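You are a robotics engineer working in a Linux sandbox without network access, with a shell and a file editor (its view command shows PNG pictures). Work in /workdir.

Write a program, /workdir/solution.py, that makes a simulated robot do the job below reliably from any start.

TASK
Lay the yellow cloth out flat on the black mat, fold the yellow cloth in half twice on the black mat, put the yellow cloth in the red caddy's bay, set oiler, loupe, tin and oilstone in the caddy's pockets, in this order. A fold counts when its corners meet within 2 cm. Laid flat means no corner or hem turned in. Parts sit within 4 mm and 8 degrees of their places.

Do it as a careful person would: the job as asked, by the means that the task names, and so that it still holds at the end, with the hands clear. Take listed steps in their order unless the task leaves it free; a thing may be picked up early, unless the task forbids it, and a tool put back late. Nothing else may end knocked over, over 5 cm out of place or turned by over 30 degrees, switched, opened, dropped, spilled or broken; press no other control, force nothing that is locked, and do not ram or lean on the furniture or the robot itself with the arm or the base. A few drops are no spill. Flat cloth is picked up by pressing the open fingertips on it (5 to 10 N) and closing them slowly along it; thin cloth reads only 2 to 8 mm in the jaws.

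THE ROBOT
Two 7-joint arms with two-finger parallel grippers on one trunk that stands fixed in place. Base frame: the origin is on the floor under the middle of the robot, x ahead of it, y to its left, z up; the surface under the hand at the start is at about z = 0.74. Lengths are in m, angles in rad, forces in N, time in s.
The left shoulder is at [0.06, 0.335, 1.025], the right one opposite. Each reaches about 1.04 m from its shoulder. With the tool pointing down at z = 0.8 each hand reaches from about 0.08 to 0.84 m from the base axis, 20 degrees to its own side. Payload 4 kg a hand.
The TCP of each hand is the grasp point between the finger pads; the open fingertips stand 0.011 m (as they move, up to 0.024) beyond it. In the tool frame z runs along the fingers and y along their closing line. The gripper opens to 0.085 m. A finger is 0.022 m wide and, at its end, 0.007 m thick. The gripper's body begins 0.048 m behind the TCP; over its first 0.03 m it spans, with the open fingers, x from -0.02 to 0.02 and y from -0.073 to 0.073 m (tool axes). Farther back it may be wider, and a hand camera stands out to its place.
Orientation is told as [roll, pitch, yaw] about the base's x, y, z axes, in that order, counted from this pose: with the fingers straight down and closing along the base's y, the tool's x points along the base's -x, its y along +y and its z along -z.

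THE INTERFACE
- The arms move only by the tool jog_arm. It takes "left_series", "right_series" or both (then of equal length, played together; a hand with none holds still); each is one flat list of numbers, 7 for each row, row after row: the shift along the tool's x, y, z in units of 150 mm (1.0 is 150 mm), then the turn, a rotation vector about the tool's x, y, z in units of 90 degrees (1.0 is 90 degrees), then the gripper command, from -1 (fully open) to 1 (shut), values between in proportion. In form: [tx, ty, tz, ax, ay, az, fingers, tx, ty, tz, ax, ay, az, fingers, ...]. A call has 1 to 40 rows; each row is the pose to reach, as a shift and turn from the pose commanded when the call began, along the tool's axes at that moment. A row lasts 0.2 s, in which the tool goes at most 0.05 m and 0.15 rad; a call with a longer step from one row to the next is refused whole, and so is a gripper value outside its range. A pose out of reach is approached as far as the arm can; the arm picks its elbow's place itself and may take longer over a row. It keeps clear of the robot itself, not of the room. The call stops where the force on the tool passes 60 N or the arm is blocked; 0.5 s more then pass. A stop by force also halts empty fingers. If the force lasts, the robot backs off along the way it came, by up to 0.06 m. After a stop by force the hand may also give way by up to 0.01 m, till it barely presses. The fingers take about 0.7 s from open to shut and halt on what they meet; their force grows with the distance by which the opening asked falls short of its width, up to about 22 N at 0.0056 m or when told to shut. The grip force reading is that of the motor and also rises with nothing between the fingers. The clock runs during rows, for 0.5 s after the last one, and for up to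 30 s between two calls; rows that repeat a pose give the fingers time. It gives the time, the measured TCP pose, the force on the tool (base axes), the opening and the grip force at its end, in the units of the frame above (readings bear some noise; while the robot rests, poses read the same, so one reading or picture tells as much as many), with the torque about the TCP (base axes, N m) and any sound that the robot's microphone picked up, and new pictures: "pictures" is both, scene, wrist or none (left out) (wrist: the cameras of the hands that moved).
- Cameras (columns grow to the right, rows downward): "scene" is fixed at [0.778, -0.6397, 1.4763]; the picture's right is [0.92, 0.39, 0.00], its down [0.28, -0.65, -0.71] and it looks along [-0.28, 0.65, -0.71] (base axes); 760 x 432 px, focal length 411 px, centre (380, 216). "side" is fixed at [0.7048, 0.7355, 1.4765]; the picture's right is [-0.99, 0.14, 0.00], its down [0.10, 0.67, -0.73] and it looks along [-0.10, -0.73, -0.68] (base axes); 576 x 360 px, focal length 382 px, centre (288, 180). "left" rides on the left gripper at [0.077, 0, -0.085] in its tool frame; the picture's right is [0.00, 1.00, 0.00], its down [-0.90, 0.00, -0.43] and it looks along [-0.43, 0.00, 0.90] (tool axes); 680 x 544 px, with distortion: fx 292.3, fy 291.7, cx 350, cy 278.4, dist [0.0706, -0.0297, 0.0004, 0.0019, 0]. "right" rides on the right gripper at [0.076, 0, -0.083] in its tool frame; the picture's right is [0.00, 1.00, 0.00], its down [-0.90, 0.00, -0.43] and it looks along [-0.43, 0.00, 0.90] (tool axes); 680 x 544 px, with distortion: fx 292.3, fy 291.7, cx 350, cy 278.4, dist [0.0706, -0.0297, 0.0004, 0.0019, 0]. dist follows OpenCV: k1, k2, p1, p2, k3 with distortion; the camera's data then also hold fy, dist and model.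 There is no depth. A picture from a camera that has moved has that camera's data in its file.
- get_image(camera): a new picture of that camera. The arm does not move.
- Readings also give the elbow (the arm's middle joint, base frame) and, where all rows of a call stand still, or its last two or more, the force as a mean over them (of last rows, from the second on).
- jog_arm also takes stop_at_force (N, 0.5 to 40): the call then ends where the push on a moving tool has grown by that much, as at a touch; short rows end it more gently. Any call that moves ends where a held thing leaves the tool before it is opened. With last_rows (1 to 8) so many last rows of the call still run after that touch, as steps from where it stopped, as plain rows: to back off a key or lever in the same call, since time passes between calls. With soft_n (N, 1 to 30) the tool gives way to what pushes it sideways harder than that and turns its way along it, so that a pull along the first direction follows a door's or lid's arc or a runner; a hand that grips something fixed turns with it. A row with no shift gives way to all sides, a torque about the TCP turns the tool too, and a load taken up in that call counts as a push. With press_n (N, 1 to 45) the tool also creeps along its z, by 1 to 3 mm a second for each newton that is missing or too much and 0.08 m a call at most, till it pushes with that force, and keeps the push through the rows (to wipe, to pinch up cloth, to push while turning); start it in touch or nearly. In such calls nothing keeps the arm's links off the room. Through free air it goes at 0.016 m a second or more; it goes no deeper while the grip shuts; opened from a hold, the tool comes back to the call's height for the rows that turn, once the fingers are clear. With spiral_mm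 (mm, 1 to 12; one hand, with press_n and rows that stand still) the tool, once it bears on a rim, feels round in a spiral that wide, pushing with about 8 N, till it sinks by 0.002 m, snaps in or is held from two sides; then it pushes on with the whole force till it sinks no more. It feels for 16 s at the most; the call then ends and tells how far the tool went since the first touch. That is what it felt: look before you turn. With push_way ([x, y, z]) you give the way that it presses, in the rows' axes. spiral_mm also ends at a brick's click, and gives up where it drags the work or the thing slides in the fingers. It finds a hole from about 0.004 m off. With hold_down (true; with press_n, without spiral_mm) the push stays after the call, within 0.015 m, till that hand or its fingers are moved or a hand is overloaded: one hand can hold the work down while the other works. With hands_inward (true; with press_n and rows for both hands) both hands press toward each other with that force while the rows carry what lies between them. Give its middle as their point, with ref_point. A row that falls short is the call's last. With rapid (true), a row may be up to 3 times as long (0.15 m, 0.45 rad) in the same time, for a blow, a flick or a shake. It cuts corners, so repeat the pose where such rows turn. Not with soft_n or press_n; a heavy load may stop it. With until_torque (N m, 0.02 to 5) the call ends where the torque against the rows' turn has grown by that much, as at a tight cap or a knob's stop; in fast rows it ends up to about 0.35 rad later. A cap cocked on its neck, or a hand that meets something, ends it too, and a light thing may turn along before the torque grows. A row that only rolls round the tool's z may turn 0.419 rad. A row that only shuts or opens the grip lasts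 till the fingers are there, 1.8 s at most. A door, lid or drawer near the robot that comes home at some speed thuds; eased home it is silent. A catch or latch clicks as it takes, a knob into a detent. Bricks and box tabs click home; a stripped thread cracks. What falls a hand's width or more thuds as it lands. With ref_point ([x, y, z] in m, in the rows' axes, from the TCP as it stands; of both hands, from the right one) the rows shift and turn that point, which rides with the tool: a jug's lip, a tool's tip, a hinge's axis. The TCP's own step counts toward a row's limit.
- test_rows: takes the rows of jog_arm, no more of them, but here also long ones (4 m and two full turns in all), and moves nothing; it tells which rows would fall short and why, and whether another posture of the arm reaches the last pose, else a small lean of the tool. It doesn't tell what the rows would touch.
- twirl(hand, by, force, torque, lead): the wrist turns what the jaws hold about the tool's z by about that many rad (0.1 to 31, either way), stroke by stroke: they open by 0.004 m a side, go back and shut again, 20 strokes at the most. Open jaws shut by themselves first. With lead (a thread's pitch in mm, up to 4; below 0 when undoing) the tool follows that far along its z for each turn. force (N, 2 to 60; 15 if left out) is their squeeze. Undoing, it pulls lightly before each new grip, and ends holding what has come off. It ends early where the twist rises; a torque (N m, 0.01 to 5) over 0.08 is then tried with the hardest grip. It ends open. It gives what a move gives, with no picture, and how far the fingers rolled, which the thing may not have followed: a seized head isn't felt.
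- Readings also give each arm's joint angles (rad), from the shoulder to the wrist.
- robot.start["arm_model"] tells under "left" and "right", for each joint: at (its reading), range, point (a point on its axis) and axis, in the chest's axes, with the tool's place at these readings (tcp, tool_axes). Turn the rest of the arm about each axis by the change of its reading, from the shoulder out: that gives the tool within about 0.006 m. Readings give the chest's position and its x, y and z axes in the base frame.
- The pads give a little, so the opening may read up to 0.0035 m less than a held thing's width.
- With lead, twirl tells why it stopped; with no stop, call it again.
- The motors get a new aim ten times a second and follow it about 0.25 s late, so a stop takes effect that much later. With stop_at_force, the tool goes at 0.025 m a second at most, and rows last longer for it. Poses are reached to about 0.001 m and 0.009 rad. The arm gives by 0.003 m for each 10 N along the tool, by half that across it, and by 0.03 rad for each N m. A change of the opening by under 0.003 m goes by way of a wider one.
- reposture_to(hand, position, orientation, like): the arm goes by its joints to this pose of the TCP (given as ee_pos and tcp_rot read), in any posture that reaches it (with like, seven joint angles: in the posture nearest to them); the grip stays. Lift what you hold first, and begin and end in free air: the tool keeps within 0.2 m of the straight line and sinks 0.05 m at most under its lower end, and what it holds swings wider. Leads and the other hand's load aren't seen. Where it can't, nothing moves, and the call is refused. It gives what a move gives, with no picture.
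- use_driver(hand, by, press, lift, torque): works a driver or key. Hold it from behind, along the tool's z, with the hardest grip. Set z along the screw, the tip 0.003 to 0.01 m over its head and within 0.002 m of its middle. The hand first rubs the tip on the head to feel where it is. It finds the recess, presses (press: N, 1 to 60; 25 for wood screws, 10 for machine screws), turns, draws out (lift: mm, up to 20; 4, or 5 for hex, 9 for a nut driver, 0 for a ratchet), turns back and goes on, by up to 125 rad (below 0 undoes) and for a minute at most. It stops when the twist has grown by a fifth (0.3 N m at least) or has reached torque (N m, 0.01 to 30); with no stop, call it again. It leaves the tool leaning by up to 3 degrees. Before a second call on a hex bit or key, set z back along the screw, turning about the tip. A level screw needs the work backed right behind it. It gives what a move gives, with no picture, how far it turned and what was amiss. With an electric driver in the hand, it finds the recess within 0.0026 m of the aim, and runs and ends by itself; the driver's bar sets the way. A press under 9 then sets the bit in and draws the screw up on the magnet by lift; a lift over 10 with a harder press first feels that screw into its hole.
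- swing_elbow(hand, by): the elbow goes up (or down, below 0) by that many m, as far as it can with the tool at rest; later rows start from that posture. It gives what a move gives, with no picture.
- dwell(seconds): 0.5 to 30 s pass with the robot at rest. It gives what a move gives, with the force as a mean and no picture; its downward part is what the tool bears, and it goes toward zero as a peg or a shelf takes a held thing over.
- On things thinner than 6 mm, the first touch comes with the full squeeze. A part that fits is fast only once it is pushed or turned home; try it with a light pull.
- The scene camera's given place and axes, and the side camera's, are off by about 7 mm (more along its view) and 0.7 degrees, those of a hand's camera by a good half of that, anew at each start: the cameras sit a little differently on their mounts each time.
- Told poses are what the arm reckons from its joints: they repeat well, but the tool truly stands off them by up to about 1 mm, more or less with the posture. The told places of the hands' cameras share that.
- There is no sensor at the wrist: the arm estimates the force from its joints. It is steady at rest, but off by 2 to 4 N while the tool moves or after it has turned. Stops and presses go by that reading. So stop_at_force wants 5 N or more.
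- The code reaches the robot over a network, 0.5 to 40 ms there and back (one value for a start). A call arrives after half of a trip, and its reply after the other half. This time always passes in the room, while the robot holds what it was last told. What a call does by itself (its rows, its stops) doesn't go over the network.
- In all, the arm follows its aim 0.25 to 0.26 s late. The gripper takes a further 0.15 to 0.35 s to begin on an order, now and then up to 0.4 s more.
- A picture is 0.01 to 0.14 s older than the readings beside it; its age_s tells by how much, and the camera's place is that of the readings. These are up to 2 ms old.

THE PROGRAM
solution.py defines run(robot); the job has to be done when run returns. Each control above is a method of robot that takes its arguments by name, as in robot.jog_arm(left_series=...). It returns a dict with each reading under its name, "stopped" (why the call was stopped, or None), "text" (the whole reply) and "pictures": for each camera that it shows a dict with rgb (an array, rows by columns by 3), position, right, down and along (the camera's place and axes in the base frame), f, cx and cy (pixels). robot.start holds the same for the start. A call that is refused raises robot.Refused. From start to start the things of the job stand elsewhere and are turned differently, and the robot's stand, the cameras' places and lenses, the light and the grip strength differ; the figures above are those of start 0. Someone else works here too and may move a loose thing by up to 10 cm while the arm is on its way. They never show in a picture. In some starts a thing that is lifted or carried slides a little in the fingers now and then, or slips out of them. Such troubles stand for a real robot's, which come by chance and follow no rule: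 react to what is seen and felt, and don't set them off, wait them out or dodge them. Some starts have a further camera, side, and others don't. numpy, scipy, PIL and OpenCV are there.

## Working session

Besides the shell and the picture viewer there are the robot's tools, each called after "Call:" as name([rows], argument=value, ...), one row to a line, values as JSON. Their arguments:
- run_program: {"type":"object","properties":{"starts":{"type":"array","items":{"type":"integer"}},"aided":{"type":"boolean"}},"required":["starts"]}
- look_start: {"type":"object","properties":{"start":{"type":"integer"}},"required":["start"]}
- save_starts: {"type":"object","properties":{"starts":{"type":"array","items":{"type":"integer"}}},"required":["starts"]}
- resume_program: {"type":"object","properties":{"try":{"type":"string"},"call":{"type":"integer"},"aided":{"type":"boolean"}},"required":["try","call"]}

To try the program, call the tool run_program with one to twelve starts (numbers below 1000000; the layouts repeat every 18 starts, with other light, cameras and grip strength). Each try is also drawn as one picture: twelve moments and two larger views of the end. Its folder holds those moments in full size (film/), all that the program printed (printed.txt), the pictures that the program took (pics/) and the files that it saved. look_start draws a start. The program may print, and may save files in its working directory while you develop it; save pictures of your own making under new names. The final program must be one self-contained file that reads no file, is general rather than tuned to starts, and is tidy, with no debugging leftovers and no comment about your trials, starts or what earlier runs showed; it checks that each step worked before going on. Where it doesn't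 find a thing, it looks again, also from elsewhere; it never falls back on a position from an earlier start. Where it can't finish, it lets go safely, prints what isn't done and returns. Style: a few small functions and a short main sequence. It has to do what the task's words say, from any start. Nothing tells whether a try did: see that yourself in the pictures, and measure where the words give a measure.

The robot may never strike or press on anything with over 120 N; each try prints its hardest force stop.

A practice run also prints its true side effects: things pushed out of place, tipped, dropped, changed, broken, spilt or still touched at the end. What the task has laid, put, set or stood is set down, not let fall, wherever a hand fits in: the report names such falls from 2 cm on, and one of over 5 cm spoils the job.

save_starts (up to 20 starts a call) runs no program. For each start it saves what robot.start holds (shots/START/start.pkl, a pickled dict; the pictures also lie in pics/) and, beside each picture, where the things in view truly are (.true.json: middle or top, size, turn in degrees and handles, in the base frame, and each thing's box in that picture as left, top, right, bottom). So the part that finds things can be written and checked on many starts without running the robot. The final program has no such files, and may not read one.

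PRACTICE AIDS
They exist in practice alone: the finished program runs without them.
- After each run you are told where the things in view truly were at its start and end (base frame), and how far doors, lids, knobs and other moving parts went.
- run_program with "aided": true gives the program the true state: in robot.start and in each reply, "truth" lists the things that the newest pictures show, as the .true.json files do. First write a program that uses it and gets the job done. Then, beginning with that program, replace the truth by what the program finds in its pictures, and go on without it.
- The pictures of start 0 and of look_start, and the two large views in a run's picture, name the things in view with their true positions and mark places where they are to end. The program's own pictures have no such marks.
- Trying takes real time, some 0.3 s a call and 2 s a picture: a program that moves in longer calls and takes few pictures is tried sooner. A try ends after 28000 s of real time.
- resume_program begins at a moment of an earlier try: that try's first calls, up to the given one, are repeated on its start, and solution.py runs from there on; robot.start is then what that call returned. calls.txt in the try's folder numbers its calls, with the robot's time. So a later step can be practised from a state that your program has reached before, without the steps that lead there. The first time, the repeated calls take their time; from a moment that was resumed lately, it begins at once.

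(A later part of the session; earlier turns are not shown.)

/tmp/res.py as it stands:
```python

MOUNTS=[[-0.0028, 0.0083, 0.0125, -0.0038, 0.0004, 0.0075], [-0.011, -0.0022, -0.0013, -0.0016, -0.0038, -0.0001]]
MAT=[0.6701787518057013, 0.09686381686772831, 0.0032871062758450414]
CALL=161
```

View /tmp/m.png

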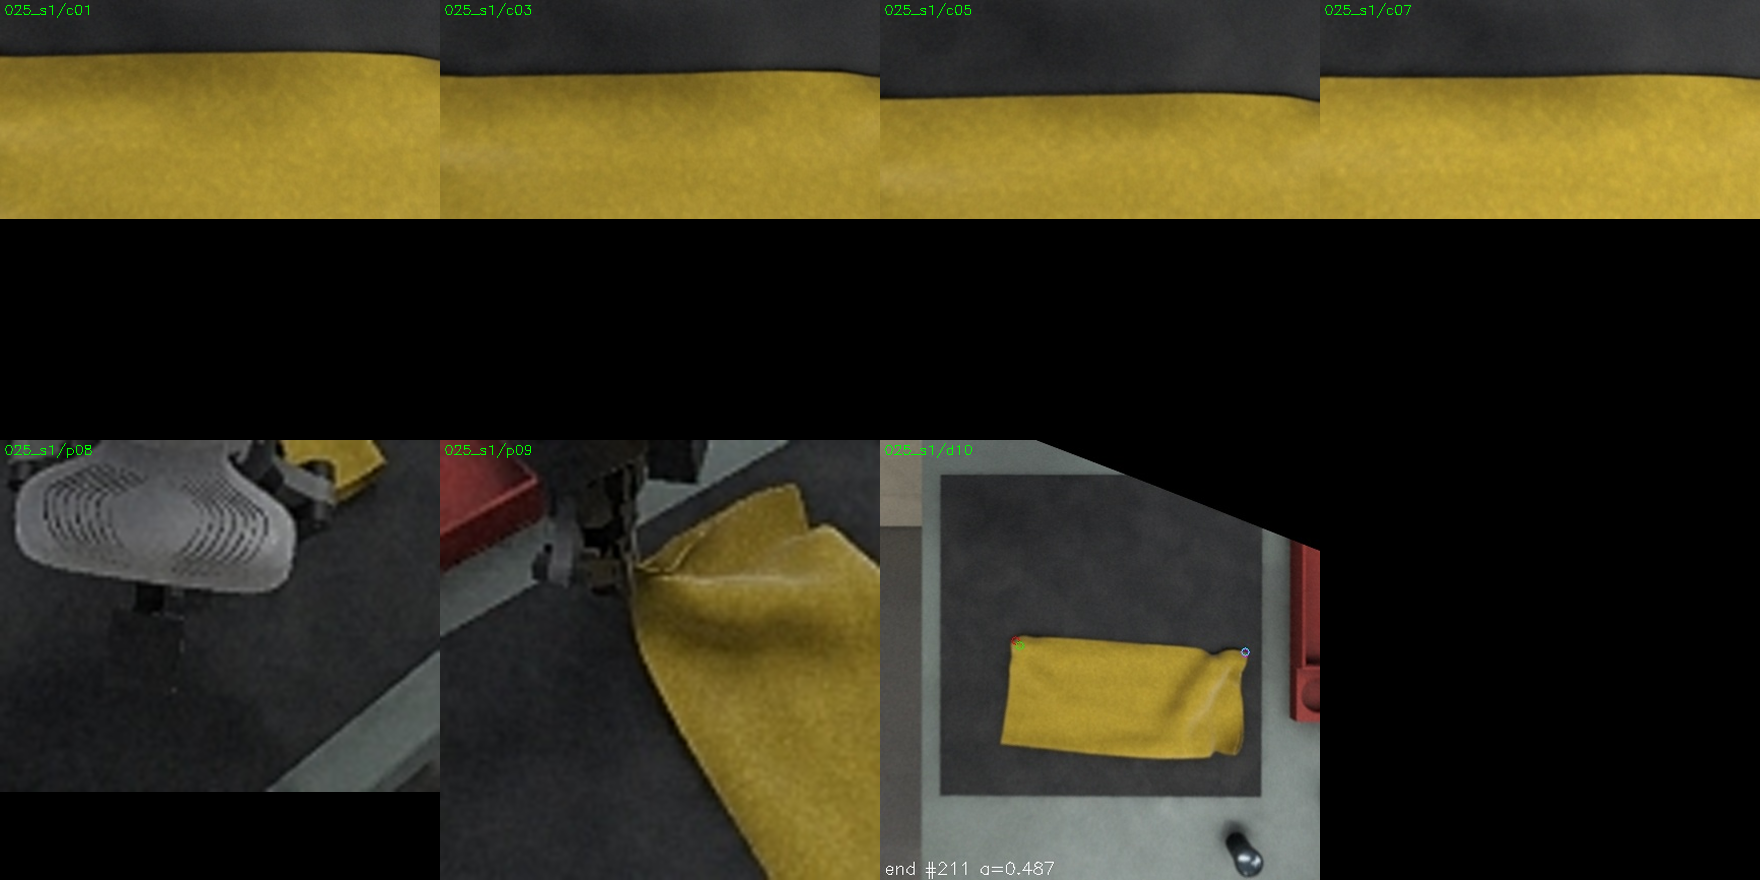

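```bash
cd /workdir && ls dev runs && cat dev/a_head.py dev/b_motion.py
```

```text
dev:
a_head.py
b_motion.py
c_vision.py
d_cloth.py
dbg.py
e1.py
e10.py
e11.py
e12.py
e13.py
e14.py
e2.py
e3.py
e4.py
e5.py
e6.py
e7.py
e8.py
e9.py
ev.py
fake.py
last.sh
lib0.py
lint.py
mk.sh
mont.py
off.py
old_d_cloth.py
res.py
seq.py
t_mat.py
x_common.py

runs:
002_start0
003_start0
003_start13
003_start7
004_start0
004_start1
004_start12
004_start2
004_start4
004_start6
004_start8
004_start9
005_start0
005_start12
005_start13
005_start3
005_start4
005_start6
005_start8
005_start9
006_start8
007_start8
008_start8
009_start0
009_start1
009_start10
009_start12
009_start2
009_start3
009_start4
009_start5
009_start6
009_start7
009_start8
009_start9
010_start0
010_start1
010_start12
010_start2
010_start3
010_start4
010_start5
010_start6
010_start8
010_start9
011_start1
012_start1
013_start1
014_start1
015_start1
016_start1
017_start1
018_start1
019_start1
020_start1
021_start1
022_start1
023_start1
024_start1
025_start1
"""Spread and fold the yellow cloth, lay it in the caddy, then fill the caddy's pockets."""
import itertools
from collections import namedtuple

import cv2
import numpy as np
from scipy import ndimage
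from scipy.optimize import least_squares
from scipy.spatial.transform import Rotation

HANDS = ("left", "right")
SHOULDER = {"left": np.array([0.06, 0.335, 1.025]), "right": np.array([0.06, -0.335, 1.025])}
UPPER_ARM, FOREARM = 0.421, 0.314
ARM_REACH = 0.716       # shoulder to wrist, elbow still a little bent
HAND_LENGTH = 0.31      # wrist to TCP
FULL_GAP = 0.085
EMPTY = 0.0006          # shut fingers that read less hold nothing
FINGER_ROW = 305        # below this row a hand's picture shows its own fingers
MAX_LEAN = 0.72         # more would bring the hand's body down on the table
TABLE_Z = 0.74
MAT_Z = 0.743
MAT_SIDE = 0.396
HEMS = np.array([0.276, 0.296])
PINCH_GAP = 0.038


class Failure(Exception):
    """A step of the job cannot be finished."""


# ---------------------------------------------------------------- geometry

def unit(v):
    return np.asarray(v, float) / max(np.linalg.norm(v), 1e-9)


def direction(angle):
    return np.array([np.cos(angle), np.sin(angle)])


def bearing(v):
    return float(np.arctan2(v[1], v[0]))


def wrap(angle, period=2 * np.pi):
    return (angle + period / 2) % period - period / 2


def leftward(v):
    return np.array([-v[1], v[0]])


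def from_frame(frame, points):
    """Base coordinates of points given in a flat frame (x, y, angle)."""
    ahead = direction(frame[2])
    return np.asarray(points, float) @ np.array([ahead, leftward(ahead)]) + frame[:2]


def to_frame(frame, points):
    ahead = direction(frame[2])
    return (np.asarray(points, float) - frame[:2]) @ np.array([ahead, leftward(ahead)]).T


def at_height(points, z):
    points = np.asarray(points, float)
    return np.concatenate([points, np.broadcast_to(z, points.shape[:-1])[..., None]], -1)


# ---------------------------------------------------------------- motion
# A pose is [x, y, z, heading, lean x, lean y, gap]. The heading is the side on which the
# hand's camera stands; the lean is how far, and which way, the fingers point off the vertical.

def pose(xy, z, heading, gap, lean=(0.0, 0.0)):
    return np.array([xy[0], xy[1], z, heading, lean[0], lean[1], gap])


def changed(p, dz=0.0, shift=(0.0, 0.0), gap=None):
    return pose(p[:2] + shift, p[2] + dz, p[3], p[6] if gap is None else gap, p[4:6])


def tool_axes(p):
    turn = Rotation.from_rotvec([p[5], -p[4], 0]) * Rotation.from_euler("z", p[3])
    return turn.as_matrix() @ np.diag([1.0, -1.0, -1.0])


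def outward(hand, xy):
    return bearing(np.asarray(xy[:2]) - SHOULDER[hand][:2])


def arm_joints(hand, p):
    """Where the elbow and the wrist are, with the elbow held up."""
    wrist = p[:3] - HAND_LENGTH * tool_axes(p)[:, 2]
    span = np.linalg.norm(wrist - SHOULDER[hand])
    along = unit(wrist - SHOULDER[hand])
    ahead = min((UPPER_ARM ** 2 - FOREARM ** 2 + span ** 2) / (2 * span), UPPER_ARM)
    up = unit([0, 0, 1] - along[2] * along)
    return SHOULDER[hand] + ahead * along + np.sqrt(UPPER_ARM ** 2 - ahead ** 2) * up, wrist


def reachable(hand, p):
    elbow, wrist = arm_joints(hand, p)
    return np.linalg.norm(wrist - SHOULDER[hand]) <= ARM_REACH and unit(wrist - elbow) @ tool_axes(p)[:, 2] > -0.25


def body(hand, p):
    """Balls [x, y, z, radius] that cover the fingers, the hand with its cameras and the forearm."""
    finger, knuckle = p[6] / 2 + 0.004, 0.038 + p[6] / 8
    balls = [(0.055, 0, -0.165, 0.045), (0, 0, -0.11, 0.045), (0, 0, -0.17, 0.048), (0, 0, -0.24, 0.05)]
    for side in (-1, 1):
        balls += [(0, side * finger, 0.01, 0.013), (0, side * (finger + 0.008), -0.025, 0.02),
                  (0, side * knuckle, -0.065, 0.028), (side * 0.072, 0, -0.095, 0.03)]
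    balls = np.array(balls)
    balls[:, :3] = balls[:, :3] @ tool_axes(p).T + p[:3]
    return np.vstack([balls, at_height(np.linspace(*arm_joints(hand, p), 6), 0.055)])


def clearance(balls, others):
    apart = np.linalg.norm(balls[:, None, :3] - others[:, :3], axis=2)
    return np.min(apart - balls[:, 3:] - others[:, 3], initial=1.0)


def arms_apart(poses):
    return clearance(*(body(hand, poses[hand]) for hand in HANDS))


def leaned(hand, p, way=None):
    """The pose with just enough added lean, outward or along `way`, to be within reach."""
    way = direction(outward(hand, p)) if way is None else way
    p = p.copy()
    while not reachable(hand, p) and np.linalg.norm(p[4:6]) < 1.5:
        p[4:6] += 0.02 * way
    return p


def rest_pose(hand):
    """A pose beside the work, out of the other arm's way."""
    return pose(SHOULDER[hand][:2] * [1, 1.1] + [0.4, 0], 1.05, 0.0, FULL_GAP)


def other(hand):
    return HANDS[hand == "left"]


def nearest_hand(xy):
    return min(HANDS, key=lambda hand: np.linalg.norm(xy[:2] - SHOULDER[hand][:2]))


class Rig:
    """The robot, moved by poses in the base frame."""

    def __init__(self, robot):
        self.robot = robot
        self.state = robot.start
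        self.heading = {hand: outward(hand, robot.start[hand + "_ee_pos"]) + side * robot.start[hand + "_joint angles"][6]
                        for hand, side in zip(HANDS, (-1, 1))}
        self.grip = {hand: FULL_GAP for hand in HANDS}
        self.mount = {hand: np.zeros(6) for hand in HANDS}

    def gap(self, hand):
        return self.state[hand + "_finger_gap"]

    def pose(self, hand):
        """The measured pose, with the gap that was last asked for."""
        turn = Rotation.from_euler("xyz", self.state[hand + "_tcp_rot"])
        fingers = turn.apply([0, 0, -1])
        lean = unit(fingers[:2]) * np.arccos(np.clip(-fingers[2], -1, 1))
        side = (Rotation.from_rotvec([-lean[1], lean[0], 0]) * turn).apply([-1, 0, 0])
        heading = self.heading[hand] + wrap(bearing(side) - self.heading[hand])
        place = self.state[hand + "_ee_pos"]
        return pose(place, place[2], heading, self.grip[hand], lean)

    def play(self, rows, **options):
        """Run one pose a row for each hand given; tells whether it ran without a stop."""
        for first in range(0, len(next(iter(rows.values()))), 40):
            series = {}
            for hand, poses in rows.items():
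                start = self.pose(hand)
                axes = tool_axes(start)
                numbers = []
                for p in poses[first:first + 40]:
                    numbers += list(axes.T @ (p[:3] - start[:3]) / 0.15)
                    numbers += list(Rotation.from_matrix(axes.T @ tool_axes(p)).as_rotvec() / (np.pi / 2))
                    numbers.append(np.clip(1 - 2 * p[6] / FULL_GAP, -1, 1))
                    self.heading[hand], self.grip[hand] = p[3], p[6]
                series[hand + "_series"] = [float(n) for n in numbers]
            self.state = self.robot.jog_arm(**series, **options)
            dbg_call(self, rows, first, options)  #DBG
            if self.state["stopped"]:
                return False
        return True

    def rows_through(self, paths, speed=0.24):
        last = {hand: self.pose(hand) for hand in paths}
        rows = {hand: [] for hand in paths}
        for goals in zip(*paths.values()):
            steps = [goal - last[hand] for hand, goal in zip(paths, goals)]
            count = max(max(np.linalg.norm(s[:3]) / (0.2 * speed), np.linalg.norm(s[3:6]) / 0.125) for s in steps)
            for hand, goal in zip(paths, goals):
                rows[hand] += list(np.linspace(last[hand], goal, int(count) + 2)[1:])
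                last[hand] = goal
        return rows

    def arms_meet(self, rows):
        now = {hand: self.pose(hand) for hand in HANDS}
        least = min(arms_apart({**now, **dict(zip(rows, row))}) for row in zip(*rows.values()))
        return least < min(0.0, arms_apart(now) - 0.005)

    def move(self, paths, speed=0.24, hold=0, **options):
        """Lead the hands through their waypoints, in step with each other."""
        rows = self.rows_through(paths, speed)
        if self.arms_meet(rows):
            raise Failure("the arms would have met")
        rows = {hand: poses + poses[-1:] * hold for hand, poses in rows.items()}
        for _ in range(4):
            if self.play(rows, **options):
                return True
            # Cloth that slides off an open finger also ends a call; the move then goes on.
            hand = next(iter(rows))
            if "left the tool" not in self.state["stopped"] or any(self.gap(h) < EMPTY and self.grip[h] == 0 for h in rows):
                break
            reached = np.argmin([np.linalg.norm(p[:6] - self.pose(hand)[:6]) for p in rows[hand]])
            rows = self.rows_through({hand: poses[reached:] for hand, poses in rows.items()})
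        return False

    def travel(self, goals):
        """Take empty hands to poses in free air; where their ways cross, one draws back first."""
        paths = {hand: [goal] for hand, goal in goals.items()}
        for hand in sorted(HANDS, key=lambda hand: hand in goals):
            if self.arms_meet(self.rows_through(paths)):
                self.go(hand, rest_pose(hand))
        self.move(paths)
        for hand, goal in goals.items():
            if np.linalg.norm(self.pose(hand)[:3] - goal[:3]) > 0.015:
                self.unwind(hand)
                self.go(hand, goal)

    def unwind(self, hand):
        """Bring an arm that is caught at a joint's limit back to its plain posture."""
        dbg("UNWIND", hand, self.state[hand + "_joint angles"])  #DBG
        try:
            self.state = self.robot.reposture_to(
                hand=hand, position=[float(v) for v in rest_pose(hand)[:3]], orientation=[0.0, 0.0, np.pi],
                like=[0.0, 0.2, 0.0, 1.7, 0.0, 1.25, 0.0])
            dbg_truth(self.state)  #DBG
            self.heading[hand] = 0.0
        except self.robot.Refused:
            self.go(hand, rest_pose(hand))

    def go(self, hand, *waypoints, **options):
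        return self.move({hand: waypoints}, **options)

    def picture(self, camera):
        reply = self.robot.get_image(camera=camera)
        dbg_truth(reply)  #DBG
        return View(reply["pictures"][camera], self.mount.get(camera))
```

```bash
cd /workdir && cat dev/c_vision.py dev/dbg.py dev/mk.sh dev/res.py dev/last.sh
```

```text
# ---------------------------------------------------------------- pictures

class View:
    """A picture with its camera; `mount` corrects the camera's turn and place in its own axes."""

    def __init__(self, data, mount=None):
        mount = np.zeros(6) if mount is None else mount
        told = Rotation.from_matrix(np.array([data["right"], data["down"], data["along"]], float).T)
        self.data = data
        self.rgb = np.asarray(data["rgb"])
        self.axes = (told * Rotation.from_rotvec(mount[:3])).as_matrix()
        self.eye = np.asarray(data["position"], float) + told.apply(mount[3:])
        self.focal = np.array([data["f"], data.get("fy", data["f"])])
        self.centre = np.array([data["cx"], data["cy"]]) - 0.5
        self.dist = np.asarray(data.get("dist", np.zeros(5)), float)

    def pixels(self, points):
        local = (np.asarray(points) - self.eye) @ self.axes
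        x, y = np.moveaxis(local[..., :2] / np.maximum(local[..., 2:], 1e-3), -1, 0)
        k1, k2, p1, p2, k3 = self.dist
        r2 = np.minimum(x * x + y * y, 2.6)
        gain = 1 + r2 * (k1 + r2 * (k2 + r2 * k3))
        bent = np.stack([x * gain + p2 * r2, y * gain + p1 * r2], -1)
        bent += np.stack([x, y], -1) * np.clip(2 * (p1 * y + p2 * x), -0.1, 0.1)[..., None]
        return bent * self.focal + self.centre

    def ground(self, pixels, z):
        """Where the rays through these pixels meet the level z."""
        bent = (np.asarray(pixels, float).reshape(-1, 1, 2) - self.centre) / self.focal
        rays = at_height(cv2.undistortPoints(bent, np.eye(3), self.dist)[:, 0], 1.0) @ self.axes.T
        return self.eye[:2] + rays[:, :2] * ((z - self.eye[2]) / rays[:, 2])[:, None]

    def sample(self, points, image=None):
        """The picture's values at a two-dimensional array of points; zero outside the picture."""
        image = self.rgb if image is None else image
        where = np.clip(self.pixels(points), -9, 9999).astype(np.float32)
        return cv2.remap(image.astype(np.float32), where, None, cv2.INTER_LINEAR)


class Plan:
    """A square grid on a level plane, to see pictures as from straight above."""

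    def __init__(self, middle, half, z, step):
        self.origin, self.step = np.asarray(middle[:2]) - half, step
        ticks = np.arange(int(2 * half / step) + 1) * step
        self.points = at_height(np.stack(np.meshgrid(ticks, ticks), -1) + self.origin, z)

    def outlines(self, mask):
        """The outlines of the mask's patches, largest first, counter-clockwise, in metres."""
        found = cv2.findContours(mask.astype(np.uint8), cv2.RETR_LIST, cv2.CHAIN_APPROX_NONE)[0]
        found = sorted((c for c in found if cv2.contourArea(c, True) < -8), key=cv2.contourArea, reverse=True)
        return [c[::-1, 0] * self.step + self.origin for c in found]


def area(outline):
    return cv2.contourArea(np.float32(outline))


def box_of(outline):
    """The smallest rectangle round an outline: its frame and its two sides."""
    middle, sides, angle = cv2.minAreaRect(np.float32(outline))
    return np.array([*middle, np.radians(angle)]), np.array(sides)


def hue_mask(rgb, low, high, saturation, value=25):
    hue, sat, val = np.moveaxis(cv2.cvtColor(np.float32(rgb), cv2.COLOR_RGB2HSV), -1, 0)
    return ((hue - low) % 360 < high - low) & (sat > saturation) & (val > value)


def viewpoint(hand, target, distance, twist=0.0, slant=0.0):
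    """A pose from which the hand's camera sees the target clear of the fingers."""
    way = outward(hand, target)
    for lean in np.arange(slant, 1.2, 0.03):
        p = pose(target, MAT_Z, way + twist, FULL_GAP, lean * direction(way))
        p[:3] -= tool_axes(p) @ [0.077 - 0.12 * distance, 0, distance - 0.085]
        if reachable(hand, p):
            break
    return p


def look(rig, hand, target, distance, twist=0.0):
    """A picture of the target from this hand, the other hand standing back."""
    rig.travel({hand: viewpoint(hand, target[:2], distance, twist), other(hand): aside(other(hand), target)})
    return rig.picture(hand)


def aside(hand, target):
    """A waiting pose between the target and the hand's rest, clear of the other hand and of its view."""
    side = 1 if hand == "left" else -1
    place = np.array([0.45, side * max(side * target[1] + 0.36, 0.05)])
    return pose(place, 1.0, outward(hand, place), FULL_GAP)


# ---------------------------------------------------------------- the mat

def spot_mat(view):
    """The rough frame of the dark square in a picture, or None."""
    plan = Plan((0.6, 0.0), 1.0, MAT_Z, 0.005)
    light = cv2.GaussianBlur(view.sample(plan.points).max(-1), (0, 0), 0.8)
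    best, best_fill = None, 0.8
    for level in range(30, 150, 8):
        dark = cv2.morphologyEx(np.uint8((light < level) & (light > 0)), cv2.MORPH_OPEN, np.ones((7, 7)))
        for outline in plan.outlines(dark)[:6]:
            frame, sides = box_of(outline)
            fill = area(outline) / sides.prod() - np.abs(sides - MAT_SIDE).max()
            if np.abs(sides - MAT_SIDE).max() < 0.03 and fill > best_fill:
                best, best_fill = np.array([*frame[:2], wrap(frame[2], np.pi / 2)]), fill
    return best


def steepest(values, blur):
    """For each row of samples, the fractional index of its steepest rise, and that rise."""
    rise = ndimage.gaussian_filter1d(values, blur, axis=1, order=1, mode="nearest")
    rows, best = np.arange(len(rise)), rise[:, 1:-1].argmax(1) + 1
    before, peak, after = (rise[rows, best + k] for k in (-1, 0, 1))
    return best + np.clip((after - before) / (4 * peak - 2 * before - 2 * after + 1e-9), -0.5, 0.5), peak


def mat_edge_pixels(view, mat, span):
    """For each side of the mat, the pixels where dark turns to light within `span` of it."""
    across = MAT_SIDE / 2 + np.arange(-span, span, 0.0005)
    along = np.linspace(-0.47, 0.47, 40) * MAT_SIDE
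    sides = []
    for side in range(4):
        frame = mat + [0, 0, side * np.pi / 2]
        values = view.sample(at_height(from_frame(frame, np.stack(np.meshgrid(across, along), -1)), MAT_Z))[..., 1]
        edge = np.stack([across[0] + 0.0005 * steepest(values, 4)[0], along], 1)
        pixels = view.pixels(at_height(from_frame(frame, edge), MAT_Z))
        clear = (values.min(1) > 3) & (values[:, -3:].sum(1) > 1.4 * values[:, :3].sum(1))
        sides.append(pixels[clear & (pixels[:, 1] < FINGER_ROW)])
    return sides


def fit_mount(views, mat):
    """The camera's mount correction and the mat's frame that agree best with all views of the mat."""
    def misfit(x):
        errors = [x[:3] * 0.05, x[3:6] * 0.08]
        for view, sides in zip(views, edges):
            view = View(view.data, x[:6])
            for side, pixels in enumerate(sides):
                frame = x[6:] + [0, 0, side * np.pi / 2]
                z = TABLE_Z if to_frame(frame, view.eye[:2])[0] > MAT_SIDE / 2 else MAT_Z
                if len(pixels):
                    errors.append(to_frame(frame, view.ground(pixels, z))[:, 0] - MAT_SIDE / 2)
        return np.concatenate(errors) * 1000

    x = np.concatenate([np.zeros(6), mat])
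    for span in (0.035, 0.015, 0.01, 0.01):
        edges = [mat_edge_pixels(View(view.data, x[:6]), x[6:], span) for view in views]
        fit = least_squares(misfit, x, loss="cauchy", f_scale=span * 80, x_scale=0.01)
        x = fit.x
    dbg("mount", np.round(x, 4).tolist(), len(fit.fun), np.median(np.abs(fit.fun)).round(2))  #DBG
    if np.sum(np.abs(fit.fun) < 1) < 60 * len(views):
        raise Failure("the mat's edges could not be measured")
    return x[:6], x[6:]


def find_mat(rig):
    """Turn the cameras outward and look for the mat, from further places if need be."""
    views = [View(data) for data in rig.robot.start["pictures"].values()]
    rig.move({hand: [rig.pose(hand) * [1, 1, 1, 0.6, 1, 1, 1]] for hand in HANDS})
    rig.travel({hand: rest_pose(hand) for hand in HANDS})
    for hand, y in ((None, 0), ("scene", 0), ("left", 0.2), ("right", -0.2), ("left", 0.5), ("right", -0.5)):
        if hand:
            views = [look(rig, hand, (0.68, y), 0.6) if hand in HANDS else rig.picture(hand)]
        for view in views:
            mat = spot_mat(view)
            if mat is not None:
                return mat
    raise Failure("the black mat was not found")


def calibrate(rig, mat):
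    """Learn how each hand's camera sits from views of the mat; gives the mat's exact frame."""
    for hand in HANDS:
        turn = np.sign(rig.pose(hand)[3] - outward(hand, mat))
        views = [look(rig, hand, mat[:2] + shift, distance, twist * turn) for shift, distance, twist in
                 (((0, 0), 0.46, 1.5), ((-0.02, 0.14), 0.55, 0), ((-0.02, -0.14), 0.42, 0), ((0, 0), 0.46, -1.5))]
        nearer = spot_mat(views[1])
        rig.mount[hand], mat = fit_mount(views, mat if nearer is None else nearer)
    return mat


import time as _time, pickle as _pickle
_T0 = _time.time(); TRUTH = {}; LAST = []; _N = [0, 0]
def dbg(*a):
    with open("log.txt", "a") as f: print(*a, file=f)
def dbg_truth(reply):
    _N[0] += 1
    for t in reply.get("truth") or []: TRUTH[t["name"]] = t
def dbg_call(rig, rows, first, options):
    s = rig.state; dbg_truth(s)
    out = f"  #{_N[0]} t={s['time']:.1f} real={_time.time()-_T0:.0f} {options or ''}"
    for h, poses in rows.items():
        goal = poses[first:first + 40][-1]; p = rig.pose(h)
        miss = np.linalg.norm(goal[:3] - p[:3])
        out += f" | {h[0]} {np.round(p[:6], 3).tolist()} gap={s[h+'_finger_gap']} F={s[h+'_ft_force']}"
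        if miss > 0.006 and not options: out += f" MISS {miss:.3f} q={s[h+'_joint angles']}"
    extra = [l for l in s["text"].split("\n") if not l.startswith(("left", "right", "chest", "time"))]
    dbg(out, *extra)
def dbg_cloth(tag, view, mat, outline=None, marks=()):
    plan = Plan(mat[:2] - [0.03, 0], 0.27, MAT_Z, 0.00125)
    im = np.ascontiguousarray(view.sample(plan.points).astype(np.uint8)[..., ::-1])
    px = lambda p: tuple(int(round(v)) for v in (np.asarray(p[:2]) - plan.origin) / plan.step)
    c = TRUTH.get("yellow cloth")
    if c:
        for k, col in zip(c["own_corners"], ((0, 0, 255), (0, 255, 0), (255, 0, 255), (255, 255, 0))): cv2.circle(im, px(k), 4, col, 1)
        dbg("CLOTH", tag, c["own_corners"], c["lies_open"], c["top_z"], "hems", np.linalg.norm(np.array(c["own_corners"]) - np.roll(c["own_corners"], -1, 0), axis=1).round(3).tolist(), {k: v for k, v in c.items() if k not in ("own_corners", "lies_open", "top_z", "name", "box", "corners", "centre")})
    for m in marks: cv2.drawMarker(im, px(m), (255, 60, 0), cv2.MARKER_CROSS, 9, 1)
    im = np.ascontiguousarray(im.transpose(1, 0, 2)[::-1, ::-1])
    cv2.putText(im, f"{tag} #{_N[0]}" + (f" a={openness(outline):.3f}" if outline is not None else ""), (4, im.shape[0] - 6), 0, 0.55, (255, 255, 255), 1)
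    _N[1] += 1
    cv2.imwrite(f"d{_N[1]:02d}.jpg", im)
    _pickle.dump(dict(tag=tag, call=_N[0], outline=outline, mat=mat, truth=c, marks=marks), open(f"d{_N[1]:02d}.pkl", "wb"))

def true_obstacles():
    out = []
    for n, r in (("black loupe", .024), ("small oiler", .024), ("marking blue tin", .03), ("orange oilstone", .04)):
        if n in TRUTH:
            c = TRUTH[n]["centre"]
            out += [[c[0], c[1], z, r] for z in ((0.76, 0.8, 0.84) if "oiler" in n else (c[2],))]
    return np.array(out)

def guarded(main):
    def run(robot):
        try: main(robot)
        except Exception:
            import traceback; dbg("EXC", traceback.format_exc())
    return run

def resumed(robot):
    rig = Rig(robot); dbg_truth(robot.start); _N[0] = CALL
    rig.mount = {h: np.array(m) for h, m in zip(HANDS, MOUNTS)}
    return rig, np.array(MAT)
#!/bin/bash
# mk.sh main.py : debug build
cd /workdir; cat dev/a_head.py dev/b_motion.py dev/c_vision.py dev/d_cloth.py $(ls dev/e_parts.py 2>/dev/null) dev/dbg.py "$@" > solution.py; python3 dev/lint.py solution.py; date
import sys,re
# res.py TRY CALL : constants for a resumed run -> /tmp/res.py
L=open(f'/workdir/runs/{sys.argv[1]}/log.txt').read()
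m=[eval(x)[:6] for x in re.findall(r'^mount (\[.*?\])',L,re.M)]
open('/tmp/res.py','w').write(f"\nMOUNTS={m}\nMAT={re.search(r'^mat (.*?])',L,re.M)[1]}\nCALL={sys.argv[2]}\n"+'\n'.join(sys.argv[3:])+'\n')
#!/bin/bash
# short report of the newest run
cd /workdir; R=$(ls -d runs/* | tail -1)
grep -E "^(CLOTH|HELD|PINCH|SLIP|EXC|[A-Za-z]*Error|  File|Failure)|press_n|stopped" $R/log.txt | sed -E 's/real=[0-9]+//; s/ \{\}$//' | cut -c1-${1:-230}
```

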